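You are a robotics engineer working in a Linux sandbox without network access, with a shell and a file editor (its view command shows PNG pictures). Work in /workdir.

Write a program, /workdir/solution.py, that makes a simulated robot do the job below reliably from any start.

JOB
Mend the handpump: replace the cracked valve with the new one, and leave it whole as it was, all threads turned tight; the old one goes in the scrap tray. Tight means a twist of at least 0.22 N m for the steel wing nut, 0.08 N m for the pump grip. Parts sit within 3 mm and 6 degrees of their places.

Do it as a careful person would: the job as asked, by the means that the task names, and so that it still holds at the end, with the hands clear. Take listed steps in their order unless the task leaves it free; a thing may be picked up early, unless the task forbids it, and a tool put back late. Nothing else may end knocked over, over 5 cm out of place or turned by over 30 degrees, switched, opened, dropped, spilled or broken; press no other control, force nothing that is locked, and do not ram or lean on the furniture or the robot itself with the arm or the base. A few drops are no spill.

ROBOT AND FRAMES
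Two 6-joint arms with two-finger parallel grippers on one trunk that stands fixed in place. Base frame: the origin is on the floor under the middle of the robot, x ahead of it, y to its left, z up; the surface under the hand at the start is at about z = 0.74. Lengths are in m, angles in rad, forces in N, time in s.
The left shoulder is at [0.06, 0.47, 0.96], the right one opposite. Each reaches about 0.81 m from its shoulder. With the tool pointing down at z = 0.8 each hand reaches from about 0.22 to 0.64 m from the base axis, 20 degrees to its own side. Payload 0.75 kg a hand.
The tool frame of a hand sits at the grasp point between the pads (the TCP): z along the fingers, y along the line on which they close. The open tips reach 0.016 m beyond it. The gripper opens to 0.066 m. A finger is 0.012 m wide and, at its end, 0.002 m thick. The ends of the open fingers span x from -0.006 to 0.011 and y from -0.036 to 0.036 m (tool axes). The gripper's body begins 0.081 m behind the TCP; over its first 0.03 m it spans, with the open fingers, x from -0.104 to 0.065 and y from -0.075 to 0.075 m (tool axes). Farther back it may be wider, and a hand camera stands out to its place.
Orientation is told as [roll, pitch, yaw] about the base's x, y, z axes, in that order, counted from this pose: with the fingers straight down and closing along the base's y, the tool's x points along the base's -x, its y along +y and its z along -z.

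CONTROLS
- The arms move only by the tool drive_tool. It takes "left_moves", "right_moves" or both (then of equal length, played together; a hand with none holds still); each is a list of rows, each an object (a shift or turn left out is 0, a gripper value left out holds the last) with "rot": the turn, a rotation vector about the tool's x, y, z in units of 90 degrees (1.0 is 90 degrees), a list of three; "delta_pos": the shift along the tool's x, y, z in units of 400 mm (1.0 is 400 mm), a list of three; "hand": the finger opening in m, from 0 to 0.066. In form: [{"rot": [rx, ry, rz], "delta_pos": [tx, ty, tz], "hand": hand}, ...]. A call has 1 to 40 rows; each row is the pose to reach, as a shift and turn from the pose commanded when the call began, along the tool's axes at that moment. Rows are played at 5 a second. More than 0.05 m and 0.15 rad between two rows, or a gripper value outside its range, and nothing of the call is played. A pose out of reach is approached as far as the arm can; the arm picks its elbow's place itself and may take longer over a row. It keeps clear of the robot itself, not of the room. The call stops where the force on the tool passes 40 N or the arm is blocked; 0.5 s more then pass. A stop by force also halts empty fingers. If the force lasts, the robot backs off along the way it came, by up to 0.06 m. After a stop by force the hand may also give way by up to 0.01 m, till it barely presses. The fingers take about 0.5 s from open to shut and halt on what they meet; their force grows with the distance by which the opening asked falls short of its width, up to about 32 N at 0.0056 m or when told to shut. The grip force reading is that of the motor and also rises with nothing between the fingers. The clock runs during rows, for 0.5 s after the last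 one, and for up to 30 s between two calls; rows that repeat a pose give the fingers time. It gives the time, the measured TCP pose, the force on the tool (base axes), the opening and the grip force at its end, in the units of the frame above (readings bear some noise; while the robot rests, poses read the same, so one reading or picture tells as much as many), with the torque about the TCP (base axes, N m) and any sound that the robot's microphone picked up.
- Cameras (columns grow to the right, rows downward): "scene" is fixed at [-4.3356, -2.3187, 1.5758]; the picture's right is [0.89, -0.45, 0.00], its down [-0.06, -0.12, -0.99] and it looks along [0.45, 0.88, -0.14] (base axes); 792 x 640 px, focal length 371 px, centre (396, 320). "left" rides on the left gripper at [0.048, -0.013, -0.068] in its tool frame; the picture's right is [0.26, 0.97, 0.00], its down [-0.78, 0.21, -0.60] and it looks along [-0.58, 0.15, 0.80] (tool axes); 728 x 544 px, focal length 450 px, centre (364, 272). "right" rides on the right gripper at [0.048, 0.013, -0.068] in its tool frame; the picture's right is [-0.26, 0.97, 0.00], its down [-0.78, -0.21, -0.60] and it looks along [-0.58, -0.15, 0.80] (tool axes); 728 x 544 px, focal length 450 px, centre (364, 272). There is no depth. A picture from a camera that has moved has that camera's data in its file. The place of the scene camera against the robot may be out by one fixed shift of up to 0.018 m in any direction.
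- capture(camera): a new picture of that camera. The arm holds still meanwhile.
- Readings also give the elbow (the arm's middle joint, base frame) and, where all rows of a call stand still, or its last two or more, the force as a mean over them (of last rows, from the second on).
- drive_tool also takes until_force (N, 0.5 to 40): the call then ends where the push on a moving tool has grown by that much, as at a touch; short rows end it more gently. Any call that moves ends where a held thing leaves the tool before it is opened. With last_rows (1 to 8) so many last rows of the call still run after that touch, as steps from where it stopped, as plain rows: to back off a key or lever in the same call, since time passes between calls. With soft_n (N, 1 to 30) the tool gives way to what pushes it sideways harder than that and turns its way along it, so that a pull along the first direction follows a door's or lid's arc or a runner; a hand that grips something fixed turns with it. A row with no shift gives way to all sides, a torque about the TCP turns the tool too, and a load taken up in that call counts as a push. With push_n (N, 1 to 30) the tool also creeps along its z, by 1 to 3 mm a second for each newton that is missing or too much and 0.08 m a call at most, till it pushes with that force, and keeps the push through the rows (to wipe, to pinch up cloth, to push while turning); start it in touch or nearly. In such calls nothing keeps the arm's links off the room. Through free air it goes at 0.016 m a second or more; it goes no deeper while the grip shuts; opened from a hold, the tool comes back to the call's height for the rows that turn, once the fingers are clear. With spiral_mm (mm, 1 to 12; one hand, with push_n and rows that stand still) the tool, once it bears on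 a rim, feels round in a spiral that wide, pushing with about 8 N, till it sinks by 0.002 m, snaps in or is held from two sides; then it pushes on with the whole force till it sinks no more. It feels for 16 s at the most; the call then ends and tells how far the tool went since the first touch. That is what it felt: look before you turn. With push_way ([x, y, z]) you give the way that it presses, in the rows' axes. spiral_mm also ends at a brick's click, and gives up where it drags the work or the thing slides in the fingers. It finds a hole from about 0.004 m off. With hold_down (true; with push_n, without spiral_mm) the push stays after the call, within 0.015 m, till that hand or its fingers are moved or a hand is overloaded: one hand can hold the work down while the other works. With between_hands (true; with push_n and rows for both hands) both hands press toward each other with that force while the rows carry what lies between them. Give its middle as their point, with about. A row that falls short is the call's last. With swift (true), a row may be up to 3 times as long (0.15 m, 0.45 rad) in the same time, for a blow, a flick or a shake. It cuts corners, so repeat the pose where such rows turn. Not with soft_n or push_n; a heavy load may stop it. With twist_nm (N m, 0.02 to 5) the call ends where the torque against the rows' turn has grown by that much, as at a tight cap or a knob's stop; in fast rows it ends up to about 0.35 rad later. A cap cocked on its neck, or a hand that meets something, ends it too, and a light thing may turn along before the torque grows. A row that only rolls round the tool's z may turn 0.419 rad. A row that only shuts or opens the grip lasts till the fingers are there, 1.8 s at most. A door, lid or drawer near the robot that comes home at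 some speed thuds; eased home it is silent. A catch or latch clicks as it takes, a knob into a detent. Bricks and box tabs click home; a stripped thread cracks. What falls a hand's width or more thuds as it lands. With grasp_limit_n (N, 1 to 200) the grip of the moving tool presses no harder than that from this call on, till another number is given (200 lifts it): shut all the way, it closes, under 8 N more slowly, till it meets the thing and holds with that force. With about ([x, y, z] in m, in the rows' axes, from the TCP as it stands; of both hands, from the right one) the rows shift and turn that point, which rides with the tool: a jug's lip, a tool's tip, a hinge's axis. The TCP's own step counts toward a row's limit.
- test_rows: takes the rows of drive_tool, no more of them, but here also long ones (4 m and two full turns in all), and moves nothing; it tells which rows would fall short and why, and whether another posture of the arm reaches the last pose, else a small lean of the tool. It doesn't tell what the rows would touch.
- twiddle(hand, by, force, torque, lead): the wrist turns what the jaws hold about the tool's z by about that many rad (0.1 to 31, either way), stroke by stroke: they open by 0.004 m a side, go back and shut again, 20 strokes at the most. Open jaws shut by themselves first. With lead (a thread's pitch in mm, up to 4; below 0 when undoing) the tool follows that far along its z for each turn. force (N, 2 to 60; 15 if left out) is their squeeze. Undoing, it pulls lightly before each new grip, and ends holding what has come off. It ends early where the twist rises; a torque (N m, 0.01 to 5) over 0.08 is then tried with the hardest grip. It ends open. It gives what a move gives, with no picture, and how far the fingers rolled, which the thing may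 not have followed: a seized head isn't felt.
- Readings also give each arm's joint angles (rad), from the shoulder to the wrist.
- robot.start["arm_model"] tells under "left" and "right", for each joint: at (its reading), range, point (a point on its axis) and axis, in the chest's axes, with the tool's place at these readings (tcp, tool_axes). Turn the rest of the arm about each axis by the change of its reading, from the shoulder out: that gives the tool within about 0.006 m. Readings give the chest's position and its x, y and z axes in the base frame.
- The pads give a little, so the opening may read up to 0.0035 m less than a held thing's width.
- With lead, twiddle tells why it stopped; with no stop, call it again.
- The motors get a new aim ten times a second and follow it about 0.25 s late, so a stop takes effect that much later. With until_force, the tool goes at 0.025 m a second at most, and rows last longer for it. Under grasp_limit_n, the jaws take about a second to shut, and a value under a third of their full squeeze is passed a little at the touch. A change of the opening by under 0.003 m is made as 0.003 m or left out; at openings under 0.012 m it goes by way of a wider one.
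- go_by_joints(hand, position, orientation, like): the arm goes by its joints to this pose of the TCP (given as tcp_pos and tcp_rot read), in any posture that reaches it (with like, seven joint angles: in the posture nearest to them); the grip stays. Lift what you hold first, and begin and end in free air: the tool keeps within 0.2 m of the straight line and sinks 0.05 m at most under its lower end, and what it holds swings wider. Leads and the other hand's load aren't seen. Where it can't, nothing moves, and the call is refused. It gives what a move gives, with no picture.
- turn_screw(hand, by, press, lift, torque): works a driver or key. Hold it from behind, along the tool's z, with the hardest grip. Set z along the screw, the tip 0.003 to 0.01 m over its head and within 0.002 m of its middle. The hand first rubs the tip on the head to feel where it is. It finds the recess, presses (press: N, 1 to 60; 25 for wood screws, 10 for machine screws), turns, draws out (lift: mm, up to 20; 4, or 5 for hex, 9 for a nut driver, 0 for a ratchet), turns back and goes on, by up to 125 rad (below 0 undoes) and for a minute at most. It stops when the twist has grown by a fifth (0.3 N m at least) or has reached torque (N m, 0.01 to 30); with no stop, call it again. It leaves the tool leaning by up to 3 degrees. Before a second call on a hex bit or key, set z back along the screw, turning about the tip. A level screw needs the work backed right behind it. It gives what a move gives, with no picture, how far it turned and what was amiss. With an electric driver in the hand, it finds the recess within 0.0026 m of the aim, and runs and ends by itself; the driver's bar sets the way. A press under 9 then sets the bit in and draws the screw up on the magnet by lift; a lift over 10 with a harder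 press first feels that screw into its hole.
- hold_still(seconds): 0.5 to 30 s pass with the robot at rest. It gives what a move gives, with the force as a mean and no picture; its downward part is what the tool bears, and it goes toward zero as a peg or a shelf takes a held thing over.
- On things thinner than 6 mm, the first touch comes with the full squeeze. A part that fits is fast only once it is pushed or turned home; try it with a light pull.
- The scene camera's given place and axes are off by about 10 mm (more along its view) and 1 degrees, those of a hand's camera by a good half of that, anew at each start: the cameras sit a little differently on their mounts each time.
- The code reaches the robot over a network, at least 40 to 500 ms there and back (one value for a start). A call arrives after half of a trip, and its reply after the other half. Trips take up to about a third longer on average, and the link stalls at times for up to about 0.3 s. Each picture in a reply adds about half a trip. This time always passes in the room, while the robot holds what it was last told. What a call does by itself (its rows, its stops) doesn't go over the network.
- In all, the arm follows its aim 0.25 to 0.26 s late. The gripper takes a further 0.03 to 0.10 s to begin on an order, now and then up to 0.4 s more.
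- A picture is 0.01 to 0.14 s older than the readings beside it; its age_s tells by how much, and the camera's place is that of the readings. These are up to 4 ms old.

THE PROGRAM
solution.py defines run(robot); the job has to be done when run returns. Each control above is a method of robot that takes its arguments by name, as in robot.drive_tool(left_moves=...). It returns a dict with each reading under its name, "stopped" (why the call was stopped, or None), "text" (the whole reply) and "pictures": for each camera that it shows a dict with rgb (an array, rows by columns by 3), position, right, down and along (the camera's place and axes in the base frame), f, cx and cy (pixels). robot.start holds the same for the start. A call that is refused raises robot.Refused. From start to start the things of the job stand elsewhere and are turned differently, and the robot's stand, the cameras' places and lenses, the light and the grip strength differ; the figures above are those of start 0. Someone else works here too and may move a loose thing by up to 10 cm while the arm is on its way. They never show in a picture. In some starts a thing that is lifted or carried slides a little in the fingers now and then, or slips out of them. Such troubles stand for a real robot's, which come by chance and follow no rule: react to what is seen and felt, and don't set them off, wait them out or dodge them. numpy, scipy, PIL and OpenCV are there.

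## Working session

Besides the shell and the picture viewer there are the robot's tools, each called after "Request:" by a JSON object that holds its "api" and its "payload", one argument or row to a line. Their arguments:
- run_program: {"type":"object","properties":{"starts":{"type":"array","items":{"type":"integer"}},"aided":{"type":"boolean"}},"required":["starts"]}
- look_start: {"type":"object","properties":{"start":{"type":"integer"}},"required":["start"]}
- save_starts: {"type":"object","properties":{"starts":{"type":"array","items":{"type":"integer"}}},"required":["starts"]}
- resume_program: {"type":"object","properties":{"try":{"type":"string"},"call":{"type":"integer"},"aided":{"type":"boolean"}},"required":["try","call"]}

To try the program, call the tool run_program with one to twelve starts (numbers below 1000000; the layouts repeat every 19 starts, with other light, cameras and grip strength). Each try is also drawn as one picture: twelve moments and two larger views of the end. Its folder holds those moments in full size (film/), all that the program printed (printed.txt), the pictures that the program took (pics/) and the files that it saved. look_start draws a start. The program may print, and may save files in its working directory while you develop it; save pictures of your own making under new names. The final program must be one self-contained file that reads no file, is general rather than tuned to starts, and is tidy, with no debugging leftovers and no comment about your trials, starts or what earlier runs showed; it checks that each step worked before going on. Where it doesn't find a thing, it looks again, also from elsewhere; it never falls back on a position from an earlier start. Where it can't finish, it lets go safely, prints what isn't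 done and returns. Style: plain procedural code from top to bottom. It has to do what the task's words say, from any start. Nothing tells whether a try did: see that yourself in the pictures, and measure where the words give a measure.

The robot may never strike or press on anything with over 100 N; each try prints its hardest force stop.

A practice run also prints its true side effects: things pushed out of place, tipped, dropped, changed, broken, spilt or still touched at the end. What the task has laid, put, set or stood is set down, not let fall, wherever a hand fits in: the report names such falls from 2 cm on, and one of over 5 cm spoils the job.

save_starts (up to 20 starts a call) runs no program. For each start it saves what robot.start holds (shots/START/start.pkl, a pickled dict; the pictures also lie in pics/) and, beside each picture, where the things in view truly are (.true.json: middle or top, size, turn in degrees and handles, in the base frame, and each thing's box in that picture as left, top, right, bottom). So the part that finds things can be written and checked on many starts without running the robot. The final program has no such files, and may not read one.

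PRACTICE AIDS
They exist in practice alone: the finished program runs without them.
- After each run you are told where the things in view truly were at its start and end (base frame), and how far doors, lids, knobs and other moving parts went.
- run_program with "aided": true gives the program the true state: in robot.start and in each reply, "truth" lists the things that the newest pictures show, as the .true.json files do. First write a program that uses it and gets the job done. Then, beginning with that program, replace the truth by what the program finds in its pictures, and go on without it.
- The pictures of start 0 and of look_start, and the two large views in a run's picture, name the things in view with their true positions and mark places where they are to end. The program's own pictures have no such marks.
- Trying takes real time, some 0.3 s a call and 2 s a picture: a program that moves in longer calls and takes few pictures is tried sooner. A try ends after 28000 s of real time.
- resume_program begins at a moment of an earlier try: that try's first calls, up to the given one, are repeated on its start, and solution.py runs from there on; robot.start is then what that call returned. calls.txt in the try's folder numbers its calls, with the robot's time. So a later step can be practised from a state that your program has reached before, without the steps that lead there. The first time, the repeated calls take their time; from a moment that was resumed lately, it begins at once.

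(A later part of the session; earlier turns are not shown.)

```bash
cd /workdir; cat dev/p30_fit.py dev/p40_arm.py
```

```text
# ---------------------------------------------------------------- fitting shapes to a picture

def prepare(picture):
    """A picture with the layers that the edge search works on."""
    rgb = np.asarray(picture["rgb"], np.float32)
    soft = cv2.GaussianBlur(rgb, (0, 0), 1.0)
    total = soft.sum(2) + 24
    tint = np.dstack([(soft[..., 2] - soft[..., 0]) / total,
                      (soft[..., 1] - (soft[..., 0] + soft[..., 2]) / 2) / total, np.log(total)])
    return dict(rgb=cv2.GaussianBlur(rgb, (0, 0), 0.6), tint=tint, f=float(picture["f"]),
                centre=np.array([picture["cx"], picture["cy"]], float) - 0.5,
                size=np.array(rgb.shape[1::-1]))


def project(view, camera, points):
    local = apply(inverse(camera), points)
    return view["centre"] + view["f"] * local[..., :2] / np.maximum(local[..., 2:], 1e-4)


def rays_through(view, camera, pixels):
    pixels = np.asarray(pixels, float).reshape(-1, 2)
    return unit(np.c_[(pixels - view["centre"]) / view["f"], np.ones(len(pixels))]) @ camera[:3, :3].T


def stuff_along(solids, eye, rays):
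    """The stuff that each ray meets first, with its distance and its solid."""
    depth, index = cast(solids, eye, rays)
    return np.array([solid["stuff"] for solid in solids] + [STUFFS.index("room")])[index], depth, index


def visible_edges(view, solids, camera, spacing):
    """Edge points in view that part two stuffs, or two faces of one, with the stuff on either side."""
    eye = camera[:3, 3]
    shown = [solid for solid in solids if solid["edges"]]
    found = [outline_points(solid, eye, spacing * max(np.linalg.norm(solid["frame"][:3, 3] - eye), 0.05) / view["f"])
             for solid in shown]
    points, tangents = np.vstack([f[0] for f in found]), np.vstack([f[1] for f in found])
    creased = np.repeat([solid["edges"] == CREASES for solid in shown], [len(f[0]) for f in found])
    pixels = project(view, camera, points)
    normals = unit(project(view, camera, points + 1e-4 * tangents) - pixels)[:, ::-1] * [1, -1]
    keep = ((pixels > 4) & (pixels < view["size"] - 5)).all(1) & ((points - eye) @ camera[:3, 2] > 0.02)
    keep[keep] = cast(solids, eye, unit(points[keep] - eye))[0] > np.linalg.norm(points[keep] - eye, axis=1) - 0.0008
    points, pixels, normals, creased = points[keep], pixels[keep], normals[keep], creased[keep]
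    rays = rays_through(view, camera, np.vstack([pixels + step * normals for step in (-2.5, -0.6, 0.6, 2.5)]))
    stuffs, depth, index = stuff_along(solids, eye, rays)
    stuffs, faces = stuffs.reshape(4, -1), facing(solids, index, eye + np.minimum(depth, 9)[:, None] * rays).reshape(4, -1, 3)
    alike = (faces[1:] * faces[:-1]).sum(2)
    creased &= (alike[0] > 0.7) & (alike[1] < 0.5) & (alike[2] > 0.7)
    keep = (stuffs[0] == stuffs[1]) & (stuffs[2] == stuffs[3]) & ((stuffs[1] != stuffs[2]) | creased)
    chrome = stuffs[1:3] == STUFFS.index("chrome")
    mirroring = chrome & (faces[1:3, :, 2] < 0.3)  # upright chrome takes on the colour of what lies round it
    keep &= ~mirroring.any(0) | (chrome & ~mirroring).any(0)
    return points[keep], pixels[keep], normals[keep], stuffs[1, keep], stuffs[2, keep]


def profiles(layer, pixels, normals, steps):
    """A layer's values across each edge point, averaged a little along the edge."""
    total = 0
    for aside in (-1.5, 0.0, 1.5):
        spots = (pixels + aside * normals[:, ::-1] * [1, -1])[:, None] + steps[None, :, None] * normals[:, None]
        total = total + cv2.remap(layer, spots.astype(np.float32), None, cv2.INTER_LINEAR,
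                                  borderMode=cv2.BORDER_REPLICATE)
    return total / 3


def search_edges(view, pixels, normals, before, after, reach):
    """How far along its normal each edge lies in the picture, and how clear it is (0 to 1)."""
    steps = np.arange(-reach - 2, reach + 2.1, 1.0)
    tint = profiles(view["tint"], pixels, normals, steps)
    change = tint[:, 4:] - tint[:, :-4]
    wanted = TINT_TABLE[after] - TINT_TABLE[before]
    size = np.linalg.norm(wanted, axis=1, keepdims=True)
    by_tint = (change[..., :2] * unit(wanted)[:, None]).sum(2) / np.maximum(0.6 * size, 0.05)
    by_light = np.abs(change[..., 2]) / 0.35
    score = np.where(size > CLEAR_TINT, by_tint, 0.6 * by_light + 0.5 * np.clip(by_tint, -1, 1) * (size > 0.04))
    darker = 1.0 * (before == STUFFS.index("black")) - (after == STUFFS.index("black"))
    score = np.where(darker[:, None] != 0, darker[:, None] * change[..., 2] / 0.6, score)
    peak = np.ones(score.shape, bool)
    peak[:, 1:-1] = (score[:, 1:-1] >= score[:, :-2]) & (score[:, 1:-1] >= score[:, 2:])
    rank = np.minimum(score, 1.0) * peak * (1 - 0.5 * np.abs(steps[2:-2]) / (reach + 1))
    best = rank.argmax(1)
    offset, clear = steps[2:-2][best], np.clip(score[np.arange(len(best)), best], 0, 1)
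    fine = np.arange(-3.0, 3.1, 0.5)
    colour = profiles(view["rgb"], pixels + offset[:, None] * normals, normals, fine)
    slope = ((colour[:, 2:] - colour[:, :-2]) ** 2).sum(2) ** 2 + 1e-6
    offset = offset + (slope * fine[1:-1]).sum(1) / slope.sum(1)
    return offset, np.where(clear > 0.25, clear, 0.0)


def fit(view, solids, camera, pivot, spread, reaches=(10, 5, 3), behind=(), spacing=5.0):
    """Move the solids till their edges lie on the picture's.

    The solids and the camera are given in one frame. The solids may turn round the pivot and
    shift, by about `spread` (three turns, three shifts); those in `behind` stay where they are.
    Returns the motion, the share of edge points that match, their number and the covariance.
    """
    pivot = np.asarray(pivot, float)
    prior = 1 / np.asarray(spread, float) ** 2
    state, share, count, information = np.zeros(6), 0.0, 0, np.diag(prior)
    fixed = moved(behind, np.eye(4), edges=HIDES)
    for reach in reaches:
        motion = about(pivot, state[:3], state[3:])
        points, pixels, normals, before, after = visible_edges(
            view, moved(solids, motion) + fixed, camera, spacing * (1.6 if reach > 6 else 1.0))
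        if len(points) < 8:
            return motion, 0.0, 0, np.diag(1 / prior)
        offset, clear = search_edges(view, pixels, normals, before, after, reach)
        goal = (pixels * normals).sum(1) + offset
        points = apply(inverse(motion), points)
        for width in np.maximum(reach * np.array([1.0, 0.7, 0.5, 0.35, 0.25, 0.2]), 0.7):
            now = apply(about(pivot, state[:3], state[3:]), points)
            local = apply(inverse(camera), now)
            miss = goal - (project(view, camera, now) * normals).sum(1)
            rate = view["f"] / local[:, 2:] * np.c_[normals, -(normals * local[:, :2]).sum(1) / local[:, 2]]
            rate = rate @ camera[:3, :3].T
            jacobian = np.c_[np.cross(now - pivot - state[3:], rate), rate]
            weight = clear / (1 + (miss / width) ** 2) ** 2 / max(width, 1.5) ** 2
            information = (jacobian.T * weight) @ jacobian + np.diag(prior)
            state = state + np.linalg.solve(information, jacobian.T @ (weight * miss) - prior * state)
        good = (clear > 0) & (np.abs(miss) < 1.5)
        plain = np.linalg.norm(TINT_TABLE[after] - TINT_TABLE[before], axis=1) > CLEAR_TINT
        share, count = np.average(good, weights=np.where(plain, 1.0, 0.5)), int(good.sum())
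    return about(pivot, state[:3], state[3:]), share, count, np.linalg.inv(information)


def stuff_map(view, solids, camera, cell):
    """The stuff that the solids show in each square cell of the picture."""
    columns, rows = view["size"] // cell
    grid = np.dstack(np.meshgrid(np.arange(columns), np.arange(rows)))
    rays = rays_through(view, camera, (grid + 0.5) * cell - 0.5)
    return stuff_along(solids, camera[:3, 3], rays)[0].reshape(rows, columns)


def edge_maps(view, usable):
    """For eight directions, how clear an edge across that direction lies near each pixel."""
    light = cv2.GaussianBlur(np.log(view["rgb"] + 12), (0, 0), 0.9)
    dx, dy = cv2.Sobel(light, cv2.CV_32F, 1, 0) / 8, cv2.Sobel(light, cv2.CV_32F, 0, 1) / 8
    xx, xy, yy = (dx * dx).sum(2), (dx * dy).sum(2), (dy * dy).sum(2)
    strength = np.clip((np.sqrt(np.hypot(xx - yy, 2 * xy)) - 0.012) / 0.03, 0, 1) * usable
    way = np.arctan2(2 * xy, xx - yy) / 2
    maps = np.array([cv2.dilate((strength * np.clip(1.5 - 2.6 * np.abs(wrap(way - k * np.pi / 8, np.pi)), 0, 1))
                                .astype(np.float32), np.ones((4, 4), np.uint8)) for k in range(8)])
    return maps - 0.4 * maps.mean(0)


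def way_of(normals):
    return np.round(np.arctan2(normals[:, 1], normals[:, 0]) * 8 / np.pi).astype(int) % 8


def likely_places(view, solids, camera, rests, middle, radius, usable):
    """Poses near the middle, level shifts of the given rests, at which the picture shows the solids' edges."""
    maps, found = edge_maps(view, usable), []
    distance = np.linalg.norm(camera[:3, 3] - [*middle[:2], rests[0][2, 3]])
    patch = min(0.2 * distance, 2 * radius)
    fine = np.linspace(-patch / 2, patch / 2, 2 + int(patch * view["f"] / distance / 3.5))
    shifts = np.c_[np.dstack(np.meshgrid(fine, fine)).reshape(-1, 2), np.zeros(len(fine) ** 2)]
    coarse = patch * np.arange(-np.ceil(radius / patch - 0.5), np.ceil(radius / patch - 0.5) + 1)
    for centre in np.dstack(np.meshgrid(middle[0] + coarse, middle[1] + coarse)).reshape(-1, 2):
        pixel = project(view, camera, [*centre, rests[0][2, 3]])
        if np.linalg.norm(centre - middle[:2]) > radius + patch / 2 or (pixel < 0).any() or (pixel > view["size"]).any():
            continue
        for rest in rests:
            at = pose([*centre, 0]) @ rest
            points, _, normals, _, _ = visible_edges(view, moved(solids, at) + BENCH, camera, 5.0)
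            if len(points) < 20:
                continue
            some = np.linspace(0, len(points) - 1, min(len(points), 70)).astype(int)
            pixels = np.clip(project(view, camera, points[some] + shifts[:, None]) + 1, 0, view["size"] - 1).astype(int)
            scores = maps[way_of(normals[some]), pixels[..., 1], pixels[..., 0]].mean(1)
            found.append((scores.max(), pose(shifts[scores.argmax()]) @ at))
    places = []
    for score, at in sorted(found, key=lambda item: -item[0]):
        if score > 0.2 and all(apart(at, other)[0] > 0.008 or apart(at, other)[1] > 0.5 for _, other in places):
            places.append((score, at))
    note("likely", [(round(float(s), 2), np.round(a[:2, 3], 3)) for s, a in places[:4]])  #dev
    return [at for _, at in places[:4]]


def tint_miss(view, solids, camera, behind):
    """How far the colours in the picture are from those of the solids, at the worst."""
    pixels = project(view, camera, skin(solids, 0.004))
    pixels = pixels[((pixels > 0) & (pixels < view["size"] - 1)).all(1)]
    stuffs, _, index = stuff_along(solids + behind, camera[:3, 3], rays_through(view, camera, pixels))
    tints = view["tint"][pixels[:, 1].astype(int), pixels[:, 0].astype(int), 0]
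    misses = [0.0]
    for stuff in set(stuffs[index < len(solids)]):
        here = (stuffs == stuff) & (index < len(solids))
        if here.mean() > 0.15:
            misses.append(abs(np.median(tints[here]) - TINT_TABLE[stuff, 0]))
    return max(misses)


# ---------------------------------------------------------------- the arms
# Poses of the hands are in the pump's frame. Each arm keeps what turns its readings into such
# poses: the offsets of its joints, the place of its base and the place of its camera on the hand.

UPPER_ARM = np.array([0.05955, 0.0, 0.3])
FOREARM, HAND_LENGTH = 0.3, 0.2
WRIST_TO_TOOL = np.array([[0.0, 0, 1], [0, 1, 0], [-1, 0, 0]])
JOINT_LOW = np.array([-3.0, -1.7, 0.36, -2.95, -1.75, -2.95])
JOINT_HIGH = np.array([3.0, 1.17, 2.95, 2.95, 2.12, 2.95])
OPEN = 0.066
ABOVE_ALL = 0.25  # the height that a hand keeps till its arm has seen the pump


class Trouble(Exception):
    """A step that could not be done."""


class Slipped(Trouble):
    """A thing is not where it should be, in the fingers or elsewhere; the step can be begun again."""


def given_camera(picture):
    before, _, after = np.linalg.svd(np.array([picture[key] for key in ("right", "down", "along")]).T)
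    return pose(picture["position"], before @ after)


def new_arm(robot, side, things):
    left = 1 if side == "left" else -1
    arm = dict(robot=robot, side=side, shoulder=np.array([0.06, 0.47 * left, 0.96]),
               signs=np.array([-left, 1, 1, -left, 1, -left]), offsets=np.zeros(6), base=pose(-BENCH_HEIGHT * UP),
               things=things, sightings=[], barred=[], load=0.0, grip=OPEN, pressing=0, floor=ABOVE_ALL,
               base_doubt=[0.17, 0.1, 0.1] if left > 0 else [0.03, 0.01, 0.01], height_doubt=0.0005 if left > 0 else 0.003)
    read(arm, robot.start)
    arm["mount"] = arm["given_mount"] = inverse(chain(arm, arm["joints"])[0]) @ given_camera(robot.start["pictures"][side])
    anchor(arm)
    return arm


def chain(arm, joints):
    """The tool's pose for these joint angles, with a point on each joint's axis and its direction."""
    q = joints * arm["signs"]
    upper = turn([0, 0, q[0]]) @ turn([0, q[1], 0])
    fore = upper @ turn([0, q[2] - np.pi / 2, 0]) @ turn([q[3], 0, 0])
    hand = fore @ turn([0, q[4], 0]) @ turn([q[5], 0, 0])
    elbow = arm["shoulder"] + upper @ UPPER_ARM
    wrist = elbow + FOREARM * fore[:, 0]
    points = np.array([arm["shoulder"], arm["shoulder"], elbow, wrist, wrist, wrist])
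    axes = np.array([UP, upper[:, 1], upper[:, 1], fore[:, 0], fore[:, 1], hand[:, 0]]) * arm["signs"][:, None]
    return pose(wrist + HAND_LENGTH * hand[:, 0], hand @ WRIST_TO_TOOL), points, axes


def jacobian_of(arm, joints):
    tool, points, axes = chain(arm, joints)
    return np.vstack([np.cross(axes, tool[:3, 3] - points).T, axes.T])


def hand_at(arm, joints=None):
    """Where the hand truly is."""
    return arm["base"] @ chain(arm, (arm["joints"] if joints is None else joints) + arm["offsets"])[0]


def joints_for(arm, hand):
    """The joint readings that put the hand at this pose, or None if it is out of reach."""
    tool = inverse(arm["base"]) @ hand
    wrist = tool[:3, 3] - HAND_LENGTH * tool[:3, 2] - arm["shoulder"]
    reach, upper, bend = np.linalg.norm(wrist), np.linalg.norm(UPPER_ARM), np.arctan2(UPPER_ARM[0], UPPER_ARM[2])
    if not 0.1 < reach < upper + FOREARM:
        return None
    lift = np.arccos(wrist[2] / reach) - np.arccos((upper ** 2 + reach ** 2 - FOREARM ** 2) / (2 * upper * reach)) - bend
    fold = np.pi - np.arccos((upper ** 2 + FOREARM ** 2 - reach ** 2) / (2 * upper * FOREARM)) + bend
    rest = (turn([0, 0, heading(wrist)]) @ turn([0, lift + fold - np.pi / 2, 0])).T @ tool[:3, :3] @ WRIST_TO_TOOL.T
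    joints = np.array([heading(wrist), lift, fold, np.arctan2(rest[1, 0], -rest[2, 0]),
                       np.arccos(np.clip(rest[0, 0], -1, 1)), np.arctan2(rest[0, 1], rest[0, 2])])
    joints = joints * arm["signs"] - arm["offsets"]
    return joints if (joints > JOINT_LOW).all() and (joints < JOINT_HIGH).all() and joints[4] > 0.2 else None


def refined(arm, joints, tool, stiffness):
    """Joint angles near these that agree better with a reading of the tool's pose."""
    now = chain(arm, joints)[0]
    weights = np.array([4.0, 4, 4, 1, 1, 1])
    miss = weights * np.r_[(tool - now)[:3, 3], turn_vector(tool[:3, :3] @ now[:3, :3].T)]
    rates = weights[:, None] * jacobian_of(arm, joints)
    return joints + np.linalg.solve(rates.T @ rates + stiffness * np.eye(6), rates.T @ miss)


def read(arm, reply):
    """Take in a reply."""
    side = arm["side"]
    axes = Rotation.from_euler("xyz", reply[side + "_tcp_rot"]).as_matrix() @ FINGERS_DOWN
    joints = np.delete(np.array(reply[side + "_joint angles"], float), 2)
    arm["joints"] = refined(arm, joints, pose(reply[side + "_tcp_pos"], axes), 1.0)
    arm["gap"] = reply[side + "_finger_gap"]
    arm["force"] = np.array(reply[side + "_ft_force"], float)
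    arm["torque"] = np.array(reply[side + "_wrist_torque"], float)
    arm["reply"] = reply  #dev


def lag_of(arm, joints, way):
    """How far the command must lead the joints, against their weight and their friction."""
    tool, points, axes = chain(arm, joints)
    lever = lambda place: (np.cross(place - points, -UP) * axes).sum(1)
    weight = lever(points[3] + 0.08 * tool[:3, 2]) + arm["load"] * lever(tool[:3, 3])
    weight[1] += 0.4 * lever(points[2])[1]
    friction = np.array([0.3, 0.22 + 0.8 * abs(weight[1]), 0.38, 0.17, 0.12, 0.38])
    return np.radians(way * friction - np.array([0, 2.15, 1.9, 4.0, 4.5, 0]) * weight)


def anchor(arm):
    """Command the pose that the arm is in, so that the commanded pose is known."""
    arm["way"] = np.zeros(6)
    arm["aim"] = np.clip(arm["joints"] + lag_of(arm, arm["joints"], arm["way"]), JOINT_LOW - 0.05, JOINT_HIGH + 0.05)
    tool = chain(arm, arm["aim"])[0]
    try:
        read(arm, arm["robot"].go_by_joints(
            hand=arm["side"], position=tool[:3, 3].tolist(), like=np.insert(arm["aim"], 2, 0.0).tolist(),
            orientation=Rotation.from_matrix(tool[:3, :3] @ FINGERS_DOWN).as_euler("xyz").tolist()))
    except arm["robot"].Refused:
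        note("anchor refused")  #dev
        arm["aim"] = arm["joints"]


def short_steps(arm, start, end):
    """Joint angles from one command to the next, none farther from the last than a row may be."""
    longest = (0.047, 0.415 if np.array_equal(start[:5], end[:5]) else 0.145)
    for count in itertools.count(2 + int(np.abs(end - start).max() / 0.415)):
        steps = np.linspace(start, end, count)
        tools = [chain(arm, joints)[0] for joints in steps]
        if np.less([apart(one, other) for one, other in zip(tools, tools[1:])], longest).all():
            return list(steps[1:])


def send(arm, aims, grip=None, **options):
    """Play commanded joint angles as rows. Tells whether all of them were played."""
    arm["grip"] = arm["grip"] if grip is None else float(grip)
    steps = [arm["aim"]]
    for aim in aims:
        steps += short_steps(arm, steps[-1], aim)
    for first in range(1, len(steps), 40):
        start = inverse(chain(arm, arm["aim"])[0])
        rows = []
        for arm["aim"] in steps[first:first + 40]:
            step = start @ chain(arm, arm["aim"])[0]
            rows.append(dict(delta_pos=(step[:3, 3] / 0.4).tolist(),
                             rot=(turn_vector(step[:3, :3]) / (np.pi / 2)).tolist(), hand=arm["grip"]))
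        try:
            reply = arm["robot"].drive_tool(**{arm["side"] + "_moves": rows}, **options)
        except arm["robot"].Refused:
            note("REFUSED", traceback.format_exc())  #dev
            anchor(arm)
            return False
        read(arm, reply)
        trace(arm, len(rows))  #dev
        stopped = reply["stopped"] or "out of reach" in reply["text"]
        if stopped:
            anchor(arm)
        if held_by(arm) and arm["gap"] < arm["width"] - 0.004:
            count_as_let_go(arm)
            raise Slipped(f"the {arm['side']} hand has lost what it held")
        if stopped:
            return False
    return True


def follow(arm, path, lead=None, start=None):
    """The commands that take the joints along a path. No joint is turned back for a trifle."""
    aims, last = [], arm["joints"] if start is None else start
    for joints in path:
        change = joints - last
        moving = (change * arm["way"] > 0) | (np.abs(change) > 0.0012)
        arm["way"], last = np.where(moving, np.sign(change), arm["way"]), np.where(moving, joints, last)
        aims.append(last + lag_of(arm, last, arm["way"]) + (0 if lead is None else lead))
    return aims


def between(start, end, share):
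    return pose(start[:3, 3] + share * (end[:3, 3] - start[:3, 3]),
                turn(share * turn_vector(end[:3, :3] @ start[:3, :3].T)) @ start[:3, :3])


def apart(one, other):
    """The distance and the angle between two poses."""
    return np.linalg.norm(one[:3, 3] - other[:3, 3]), np.linalg.norm(turn_vector(one[:3, :3] @ other[:3, :3].T))


def reach_for(arm, hand):
    joints = joints_for(arm, hand)
    if joints is None:
        raise Trouble(f"the {arm['side']} arm cannot reach {np.round(hand[:3, 3], 3)}")
    return joints


def eased(count):
    share = np.arange(1, count + 1) / count
    return share - np.sin(2 * np.pi * share) / (4 * np.pi)


def line_to(arm, start, hand, step):
    """Joint angles along a straight line, about a step apart."""
    shift, angle = apart(start, hand)
    count = int(np.ceil(max(shift / step, angle / min(6 * step, 0.08)))) + 1
    return [reach_for(arm, between(start, hand, share)) for share in eased(count)]


def glide(arm, hand, step=0.01, lead=None, start=None):
    """Go in a straight line. Returns the lead that would have made the joints arrive exactly."""
    path = line_to(arm, hand_at(arm) if start is None else start, hand, step)
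    if not send(arm, follow(arm, path, lead, None if start is None else reach_for(arm, start))):
        raise Trouble(f"the {arm['side']} hand was stopped on its way")
    return np.clip(path[-1] - arm["joints"] + (0 if lead is None else lead), -0.02, 0.02)


def home_in(arm, hand, rise):
    """Come down exactly on a pose, each joint from one side only. Returns the lead with which to go on down."""
    goal, lead = reach_for(arm, hand), np.zeros(6)
    back = reach_for(arm, above(hand, rise)) - goal
    start = goal + np.where(back > 0, 1, -1) * np.maximum(np.abs(back), 0.007)
    for _ in range(5):
        aims = follow(arm, rows_between(arm, arm["joints"], start, 0.15) + [start], lead)
        arm["way"] = np.sign(goal - start)
        if not send(arm, aims + follow(arm, [start + share * (goal - start) for share in eased(5)], lead, start)):
            raise Trouble(f"the {arm['side']} hand was stopped on its way")
        miss = apply(hand_at(arm), TIPS) - apply(hand, TIPS)
        note("home in", miss * 1000, np.degrees(lead))  #dev
        if np.hypot(*miss[:2]) < 0.0005 and abs(miss[2]) < 0.001:
            break
        lead = np.clip(lead + goal - arm["joints"], -0.02, 0.02)
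    return lead


def set_grip(arm, gap, rows=2, **options):
    return send(arm, [arm["aim"]] * rows, gap, **options)


def tool_axes(azimuth, lean, spin=0.0):
    """Fingers down, then leaning towards the azimuth; at no spin they close across that way."""
    return turn([0, 0, azimuth]) @ turn([0, -lean, 0]) @ turn([0, 0, spin]) @ FINGERS_DOWN


def tips_at(place, axes):
    """The hand's pose that has the middle of the fingertips at a place."""
    return pose(np.asarray(place) - axes @ TIPS, axes)


def bearing(arm, place):
    """The azimuth from the arm's shoulder to a place."""
    return heading(np.asarray(place)[:2] - apply(arm["base"], arm["shoulder"])[:2])
```

```bash
cd /workdir; cat dev/p45_paths.py dev/p50_calib.py
```

```text
# ---------------------------------------------------------------- keeping clear of things

WORK_AREA = (0.78, -0.42)  # farther ahead or to the right, where other things may stand, the hands keep high
PLATFORM = (0.182, 0.855)  # how far the robot's own body reaches ahead and up


def hand_solids(arm, gap):
    """What the hand takes up, in the tool's frame."""
    side = np.sign(arm["mount"][1, 3])
    solids = [block((-0.029, -0.076, -0.105), (0.027, 0.076, -0.081), "black"),
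              block((0.02, 0.013 * side - 0.012, -0.088), (0.065, 0.013 * side + 0.012, -0.065), "black"),
              block((-0.104, -0.023, -0.135), (-0.055, 0.023, -0.09), "black"),
              block((-0.055, -0.02, -0.14), (0.025, 0.02, -0.1), "black"),
              drum((0, 0, -0.22), (0, 0, -0.14), 0.044, "black")]
    for way in (-1, 1):
        ys = sorted([way * (gap / 2 + 0.004), way * (gap / 2 + 0.03)])
        solids += [finger_piece(gap, way, 0.0, 0.062), block((-0.029, ys[0], -0.081), (0.03, ys[1], -0.0455), "black")]
    return solids


def new_thing(solids, at=None):
    return dict(solids=solids, skin=skin(solids), at=at, holder=None, in_hand=None)


def place_of(thing):
    """A thing's pose, or None if it is not known."""
    return hand_at(thing["holder"]) @ thing["in_hand"] if thing["holder"] else thing["at"]


def note_place(thing, at):
    if thing["holder"]:
        thing["in_hand"] = inverse(hand_at(thing["holder"])) @ at
    else:
        thing["at"] = at


def held_by(arm):
    return [thing for thing in arm["things"].values() if thing["holder"] is arm]


def count_as_held(arm, names):
    for name in names:
        thing = arm["things"][name]
        thing.update(holder=arm, in_hand=inverse(hand_at(arm)) @ thing["at"])
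    arm["width"] = arm["gap"]


def count_as_let_go(arm):
    for thing in held_by(arm):
        thing.update(at=place_of(thing), holder=None)
    arm["load"] = 0.0


def at_home(things, name, within=0.003):
    at = place_of(things[name])
    return at is not None and np.linalg.norm(at[:3, 3] - HOMES[name]) < within and not things[name]["holder"]


def clearance_test(arm, gap, without=()):
    """A function that tells how much room the forearm, the hand and its load have at given joint angles."""
    other = arm["other"]
    cloud = np.vstack([apply(hand_at(other), skin(hand_solids(other, other["gap"]), 0.02))] +
                      [apply(place_of(thing), thing["skin"]) for name, thing in arm["things"].items()
                       if place_of(thing) is not None and thing["holder"] is not arm and name not in without])
    solids = hand_solids(arm, gap)
    for thing in held_by(arm):
        solids += moved(thing["solids"], thing["in_hand"])
    corners, tall = skin(solids, 0.05), cloud[cloud[:, 2] > 0.08][::3]

    def room(joints):
        tool, points, _ = chain(arm, joints + arm["offsets"])
        hand = arm["base"] @ tool
        local = apply(inverse(hand), cloud)
        near = ((local > corners.min(0) - 0.03) & (local < corners.max(0) + 0.03)).all(1)
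        x, y, z = apply(tool, corners).T
        heights = apply(hand, corners)[:, 2] - arm["floor"]
        forearm = [drum(*apply(arm["base"], points[2:4]), 0.04, "black")]
        beyond = np.maximum(np.minimum(WORK_AREA[0] - x, y - WORK_AREA[1]), z - BENCH_HEIGHT - 0.28)
        body = (np.vstack([apply(tool, corners), apply(chain(arm, joints)[0], corners)])[:, ::2] - PLATFORM).max(1)
        return min(0.03, distance_to(solids, local[near]), distance_to(forearm, tall), beyond.min(), body.min(),
                   heights[corners[:, 2] < -0.04].min(), heights.min() + 0.015)

    return room


def raised(arm, hand, height):
    """Joint angles for the pose at another height, drawn in towards the shoulder as far as need be."""
    inward = -np.array([np.cos(bearing(arm, hand[:3, 3])), np.sin(bearing(arm, hand[:3, 3])), 0])
    for back in np.arange(0, 0.2, 0.01):
        joints = joints_for(arm, pose((height - hand[2, 3]) * UP + back * inward) @ hand)
        if joints is not None:
            return joints
    return None


def rows_between(arm, start, end, pace):
    """A smooth run of joint angles from one posture to another."""
    marks = [hand_at(arm, start + share * (end - start)) for share in np.linspace(0, 1, 5)]
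    shift, angle = 4 * np.max([apart(a, b) for a, b in zip(marks, marks[1:])], axis=0)
    count = int(np.ceil(max(shift / 0.03, angle / 0.105, np.abs(end - start).max() / 0.16, 0.1) / pace))
    return [start + share * (end - start) for share in eased(count)]


def route(arm, goal):
    """The quickest way with room to a posture, by way of postures above and beside its two ends."""
    room = clearance_test(arm, max(arm["gap"], arm["grip"]))
    marks = [arm["joints"], goal]
    ends, rooms = [hand_at(arm, mark) for mark in marks], [room(mark) for mark in marks]
    top = max(end[2, 3] for end in ends)
    for end in ends:
        marks += [raised(arm, end, top + more) for more in (0.0, 0.03, 0.06, 0.1, 0.15, 0.2, 0.26)]
        marks += [raised(arm, pose([x, y, 0]) @ end, height) for x, y in ((-0.06, 0), (0.06, 0), (0, -0.06), (0, 0.06))
                  for height in (end[2, 3] + 0.01, top + 0.06, top + 0.15)]
    marks = [mark for mark in marks if mark is not None]
    hands = [hand_at(arm, mark) for mark in marks]

    def length(one, other):
        return max(np.linalg.norm((hands[one] - hands[other])[:3, 3]) / 0.03, np.abs(marks[one] - marks[other]).max() / 0.13)

    def lack_of_room(one, other):
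        lack = 0.0
        for share in sorted(np.linspace(1, 0, int(2.5 * length(one, other)) + 1, endpoint=False), key=lambda s: 7 * s % 1):
            joints = marks[one] + share * (marks[other] - marks[one])
            here, away = room(joints), np.array([apart(hand_at(arm, joints), end)[0] for end in ends])
            if here < min(0.006, *(rooms + 0.03 * away - 0.003)):
                return np.inf
            lack = max(lack, min(0.02, *(rooms + 0.12 * away - 0.003)) - here)
        return lack

    queue, reached = [(0.0, 0.0, 0, 0, 0.0)], {}
    while queue and 1 not in reached:
        estimate, cost, mark, before, lack = heapq.heappop(queue)
        if mark in reached or estimate == np.inf:
            continue
        if lack < 0:
            lack = lack_of_room(before, mark)
            heapq.heappush(queue, (estimate + 800 * lack, cost + 800 * lack, mark, before, lack))
            continue
        reached[mark] = before, lack
        for other in set(range(len(marks))) - set(reached):
            further = cost + length(mark, other) + 1.5
            heapq.heappush(queue, (further + length(other, 1), further, other, mark, -1.0))
    if 1 not in reached:
        raise Trouble(f"there is no free way for the {arm['side']} arm")
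    path, mark = [], 1
    while mark:
        before, lack = reached[mark]
        path, mark = rows_between(arm, marks[before], marks[mark], 0.6 if lack > 0.003 else 1.0) + path, before
        note("   leg", hands[mark][:3, 3], round(lack, 4))  #dev
    return path


def go(arm, hand, gap=None):
    """Go to a pose, round whatever stands in the way. The fingers open to a gap at once if there is room, else at the end."""
    if gap is not None and (gap < arm["grip"] or clearance_test(arm, gap)(arm["joints"]) > 0.008):
        arm["grip"] = gap
    for _ in range(2):
        if send(arm, follow(arm, route(arm, reach_for(arm, hand)))) and (gap in (None, arm["grip"]) or set_grip(arm, gap)):
            return
    arm["barred"].append(hand)
    raise Trouble(f"the {arm['side']} arm was stopped on its way")


def make_way(arm):
    """Draw the arm back to its own side."""
    rest = arm["base"] @ pose([0.3, 0.47 * np.sign(arm["shoulder"][1]), 1.1], tool_axes(0, 0))
    if apart(hand_at(arm), rest)[0] > 0.06:
        go(arm, rest)


def ease_of(arm, joints):
    """Above zero where the joints keep well within their ranges."""
    return min((joints - JOINT_LOW - [0, 0, 0.12, 0, 0, 0]).min(), (JOINT_HIGH - joints).min(), joints[4] - 0.3)


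def best_of(arm, options, gap, without=(), wanted=0.012):
    """Of options (cost, hand poses, ...), the best one whose poses are all in reach and clear of things.

    Its cost is raised for lack of room. None if there is no such option.
    """
    room, best = clearance_test(arm, gap, without), None
    for option in sorted(options, key=lambda option: option[0]):
        if best and option[0] >= best[0]:
            break
        postures = [joints_for(arm, hand) for hand in option[1]]
        ease = min(-1 if joints is None else ease_of(arm, joints) for joints in postures)
        barred = any((np.array(apart(hand, other)) < (0.02, 0.2)).all() for hand in option[1] for other in arm["barred"])
        least = min(room(joints) for joints in postures) if ease > 0 and not barred else 0
        cost = option[0] + 100 * max(wanted - least, 0) + 2 * max(0.15 - ease, 0)
        if least > 0.001 and (not best or cost < best[0]):
            best = (cost,) + option[1:]
    return best


# ---------------------------------------------------------------- looking, and learning the arms' errors

def look(arm):
    """A new picture from the hand's camera, with where the joints and the fingers are."""
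    picture = arm["robot"].capture(camera=arm["side"])["pictures"][arm["side"]]
    arm["joints"] = refined(arm, arm["joints"], given_camera(picture) @ inverse(arm["given_mount"]), 0.02)
    view = prepare(picture)
    view.update(joints=arm["joints"], gap=arm["gap"], camera=hand_at(arm) @ arm["mount"])
    keep(arm, view)  #dev
    return view


def scenery(arm, view, without=()):
    """Whatever else is known, as something that can hide a thing or lie behind it."""
    other = arm["other"]
    solids = BENCH + moved(fingers(view["gap"]), view["camera"] @ inverse(arm["mount"]), HIDES)
    if np.linalg.norm(hand_at(other)[:2, 3]) < 0.3:
        solids += moved(hand_solids(other, other["gap"]), hand_at(other), HIDES)
    for name, thing in arm["things"].items():
        if name not in without and place_of(thing) is not None:
            solids += moved(thing["solids"], place_of(thing), HIDES)
    return solids


def learn_mount(arm, views):
    """Find the camera's place on the hand from the fingers in its pictures. Tells whether two of them agree on it."""
    def refitted(view, start, reaches):
        motion, share, count, _ = fit(view, fingers(view["gap"]), start, start[:3, 3], [0.01] * 3 + [0.006] * 3, reaches)
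        note("mount", share, count, (inverse(motion) @ start - arm["mount"])[:3, 3] * 1000)  #dev
        return share * (count > 100), inverse(motion) @ start

    starts = [refitted(view, pose(shift) @ arm["mount"], (60, 30, 12, 5, 3))[1] for view in views
              for shift in (-0.006 * UP, 0.006 * UP)]
    results = max(([refitted(view, start, (5, 3)) for view in views] for start in starts),
                  key=lambda results: sum(share for share, _ in results))
    mounts = np.array([mount for share, mount in results if share > 0.8])
    if len(mounts) > 1:
        arm["mount"] = pose(mounts[:, :3, 3].mean(0), Rotation.from_matrix(mounts[:, :3, :3]).mean().as_matrix())
    return len(mounts) > 1


def blue_of(view):
    return view["tint"][..., 0] > 0.08


def aim_by_blue(view, solids, camera, hiding):
    """Turn the camera so that the model's blue covers the picture's. Returns it and how well the two agree."""
    cell, margin = 8, 14
    wide = dict(view, centre=view["centre"] + margin * cell, size=view["size"] + 2 * margin * cell)
    model = stuff_map(wide, solids, camera, cell) == STUFFS.index("blue")
    free = np.isin(stuff_map(view, hiding, camera, cell), [STUFFS.index("room"), STUFFS.index("wood")])
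    seen = cv2.resize(blue_of(view).astype(np.float32), free.shape[::-1], interpolation=cv2.INTER_AREA)
    score = cv2.matchTemplate(model.astype(np.float32), ((2 * seen - 1) * free).astype(np.float32), cv2.TM_CCORR)
    shift = (np.array(np.unravel_index(score.argmax(), score.shape))[::-1] - margin) * cell
    rays = rays_through(view, camera, [view["centre"], view["centre"] + shift])
    return pose(camera[:3, 3], turn(np.cross(*rays)) @ camera[:3, :3]), score.max() / max(model.sum(), 1)


def fit_pump(arm, view, rough, without=()):
    """The camera's pose at which the pump fits the picture, and its covariance. None, if it does not fit."""
    names = [name for name in ("base", "cage") + STACKED if at_home(arm["things"], name) and name not in without]
    solids = sum((moved(arm["things"][name]["solids"], place_of(arm["things"][name])) for name in names), [])
    if rough:
        view = dict(view, camera=aim_by_blue(view, solids, view["camera"], scenery(arm, view, arm["things"]))[0])
    motion, share, count, covariance = fit(
        view, solids, view["camera"], view["camera"][:3, 3], [0.1] * 3 + [0.02] * 3 if rough else [0.02] * 3 + [0.004] * 3,
        (24, 16, 8, 4, 3) if rough else (8, 4, 3), scenery(arm, view, names))
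    camera = inverse(motion) @ view["camera"]
    note("sight", round(share, 2), count, "off", (camera - hand_at(arm) @ arm["mount"])[:3, 3] * 1000, np.degrees(apart(camera, hand_at(arm) @ arm["mount"])[1]).round(2))  #dev
    return (camera, covariance) if share >= 0.6 and count >= 120 else (None, None)


def sight_pump(arm, view, rough=False, without=()):
    """Learn the camera's place and the arm's errors from the pump in a picture. Tells whether it shows there."""
    camera, covariance = fit_pump(arm, view, rough, without)
    if camera is None:
        return False
    _, points, axes = chain(arm, view["joints"])
    place = apply(inverse(arm["base"]), camera[:3, 3])
    rates = np.vstack([arm["base"][:3, :3] @ axes.T, arm["base"][:3, :3] @ np.cross(axes, place - points).T])
    covariance = 2 * covariance + 0.0005 ** 2 * rates @ rates.T + np.diag([0.0005 ** 2] * 3 + [0.0001 ** 2] * 3)
    arm["sightings"].append((view["joints"], camera, np.linalg.inv(np.linalg.cholesky(covariance))))
    learn_errors(arm)
    view["camera"] = camera
    return True


def learn_errors(arm):
    """Fit the joints' offsets and the base's place to all sightings of the pump."""
    first = arm.setdefault("first_base", arm["base"])
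    mount = arm.setdefault("first_mount", arm["mount"])
    pivot = apply(first, arm["shoulder"])
    spread = np.r_[np.radians([1, 0.6, 0.6, 4, 2, 4]), np.radians([0.5, 0.5]), arm["base_doubt"], 0.01,
                   np.radians([0.1] * 3), [0.0002] * 3]

    def install(values):
        values = values * spread
        arm["offsets"] = values[:6]
        arm["base"] = about(pivot, values[6:9], values[9:12]) @ first
        arm["mount"] = about((0, 0, 0), values[12:15], values[15:]) @ mount

    def misses(values):
        install(values)
        out = [values]
        for joints, camera, weight in arm["sightings"]:
            model = hand_at(arm, joints) @ arm["mount"]
            miss = weight @ np.r_[turn_vector(model[:3, :3] @ camera[:3, :3].T), (model - camera)[:3, 3]]
            out.append(miss / (1 + miss @ miss / 25) ** 0.25)
        return np.concatenate(out)

    arm["errors"] = least_squares(misses, arm.get("errors", np.zeros(len(spread))), max_nfev=12, xtol=1e-4).x
    install(arm["errors"])


def watching(arm, target, axes, distance):
    """The hand's pose that has the target near the middle of its picture, a little away from the fingers."""
    return pose(target - axes @ apply(arm["mount"], distance * unit([0, -0.1, 1])), axes)


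def look_at(arm, target, distance, lean=0.0, swing=0.0, spin=0.0):
    """Take a picture of a place, as nearly as can be with this lean and swung this far round it."""
    target, options = np.asarray(target, float), []
    wanted = bearing(arm, target) + swing
    hiding = [solid for thing in arm["things"].values() if thing["holder"] is None and thing["at"] is not None
              for solid in moved(thing["solids"], thing["at"])]
    for farther in (1.0, 1.2, 1.5):
        for more in np.radians(np.arange(-30, 61, 10)):
            for aside in np.radians(np.arange(-105, 106, 15)):
                hand = watching(arm, target, tool_axes(wanted + aside, lean + more, spin), distance * farther)
                options.append((abs(more) + 0.4 * abs(aside) + 1.5 * (farther - 1), [hand]))
    eyes = np.array([apply(option[1][0], arm["mount"][:3, 3]) for option in options])
    start = target + 0.1 * unit(eyes - target)
    blocked = [cast(hiding, a, unit(b - a)[None])[1][0] >= 0 if option[0] < 1.0 else True
               for a, b, option in zip(start, eyes, options)]
    best = best_of(arm, [(cost + 0.8 * hidden, hands) for (cost, hands), hidden in zip(options, blocked)], OPEN, wanted=0.025)
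    if best is None:
        return None
    go(arm, best[1][0], None if held_by(arm) else OPEN)
    return look(arm)


def learn_camera(arm):
    """Find the camera's place on the hand, with the fingers against the bench."""
    for y in (0.3, 0.15, 0.0):
        look_from = watching(arm, apply(arm["base"], [0.42, y * np.sign(arm["shoulder"][1]), BENCH_HEIGHT]),
                             tool_axes(yaw_of(arm["base"]) - 0.5 * np.sign(arm["shoulder"][1]), -0.35), 0.42)
        go(arm, look_from)
        views = [look(arm)]
        for gap in (0.045, 0.025):
            set_grip(arm, gap)
            views.append(look(arm))
        arm["grip"] = OPEN
        if learn_mount(arm, views):
            return
    raise Trouble(f"the {arm['side']} camera does not show its fingers")


def blue_middle(arm, view, height, usable=True):
    """The middle of what is blue over the bench, taken to be at this height. None if there is too little of it."""
    eye = view["camera"][:3, 3]
    rays = rays_through(view, view["camera"], np.argwhere(blue_of(view) & usable)[:, ::-1])
    rays = rays[rays[:, 2] < -0.15]
    spots = eye + rays * (height - eye[2]) / rays[:, 2:]
    x, y, _ = apply(inverse(arm["base"]), spots).T
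    spots = spots[(x > 0.2) & (x < WORK_AREA[0]) & (y > WORK_AREA[1] + 0.1)]
    return np.median(spots, axis=0) if len(spots) > 1200 else None


def set_base(arm, view, base):
    arm["base"] = arm["other"]["base"] = base
    view["camera"] = hand_at(arm) @ arm["mount"]


def find_pump(arm):
    """Find the pump on the bench, and the side that its spout is on. From then on, poses are counted from it."""
    things, first = arm["things"], arm["base"]
    solids = sum((things[name]["solids"] for name in ("base",) + STACKED), [])
    for swing in (0.0, 0.7, -0.7):
        for y in (0.2, -0.05, 0.45):
            view = look_at(arm, [0.47, y, 0.1], 0.36, -0.1, swing)
            middle = blue_middle(arm, view, 0.11) if view else None
            if middle is None:
                continue
            hiding, hand = scenery(arm, view, things), inverse(first) @ hand_at(arm)
            bases = [inverse(spun(yaw, middle * [1, 1, 0])) @ first for yaw in np.radians(np.arange(0, 360, 15))]
            scores = [aim_by_blue(view, solids, base @ hand @ arm["mount"], moved(hiding, base @ inverse(first)))[1]
                      for base in bases]
            note("pump", middle, np.round(scores, 2))  #dev
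            for best in np.argsort(scores)[::-1][:4]:
                set_base(arm, view, bases[best])
                camera = fit_pump(arm, view, True)[0]
                if camera is not None:
                    hiding = moved(fingers(view["gap"]), camera @ inverse(arm["mount"])) + BARREL + HEAD + COVER + PLUNGER
                    as_is, turned = (tint_miss(view, moved(SPOUT, spun(yaw)), camera, hiding) > 0.33 for yaw in (0, np.pi))
                    note("spout", [tint_miss(view, moved(SPOUT, spun(yaw)), camera, hiding) for yaw in (0, np.pi)])  #dev
                    set_base(arm, view, spun(np.pi * as_is) @ bases[best])
                    if as_is != turned and sight_pump(arm, view, True):
                        return
            set_base(arm, view, first)
    raise Trouble("the pump is not to be found")


def learn_arm(arm, tour):
    """Look at the pump from several sides (distance, lean, swing, spin) till the arm's errors are known."""
    for spare in (0.0, 0.25):
        for distance, lean, swing, spin in tour:
            view = look_at(arm, 0.12 * UP, distance, lean, swing + spare, spin)
            if view:
                sight_pump(arm, view, len(arm["sightings"]) < 4) or sight_pump(arm, view, True)
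            arm["floor"] = (ABOVE_ALL, ABOVE_ALL, 0.03, 0.0)[min(len(arm["sightings"]), 3)]
        if len(arm["sightings"]) >= max(len(tour) - 1, 3):
            note("offsets", arm["side"], np.degrees(arm["offsets"]), arm["errors"], inverse(arm["base"])[:3, 3])  #dev
            return
    raise Trouble(f"the {arm['side']} camera does not make out the pump")
```

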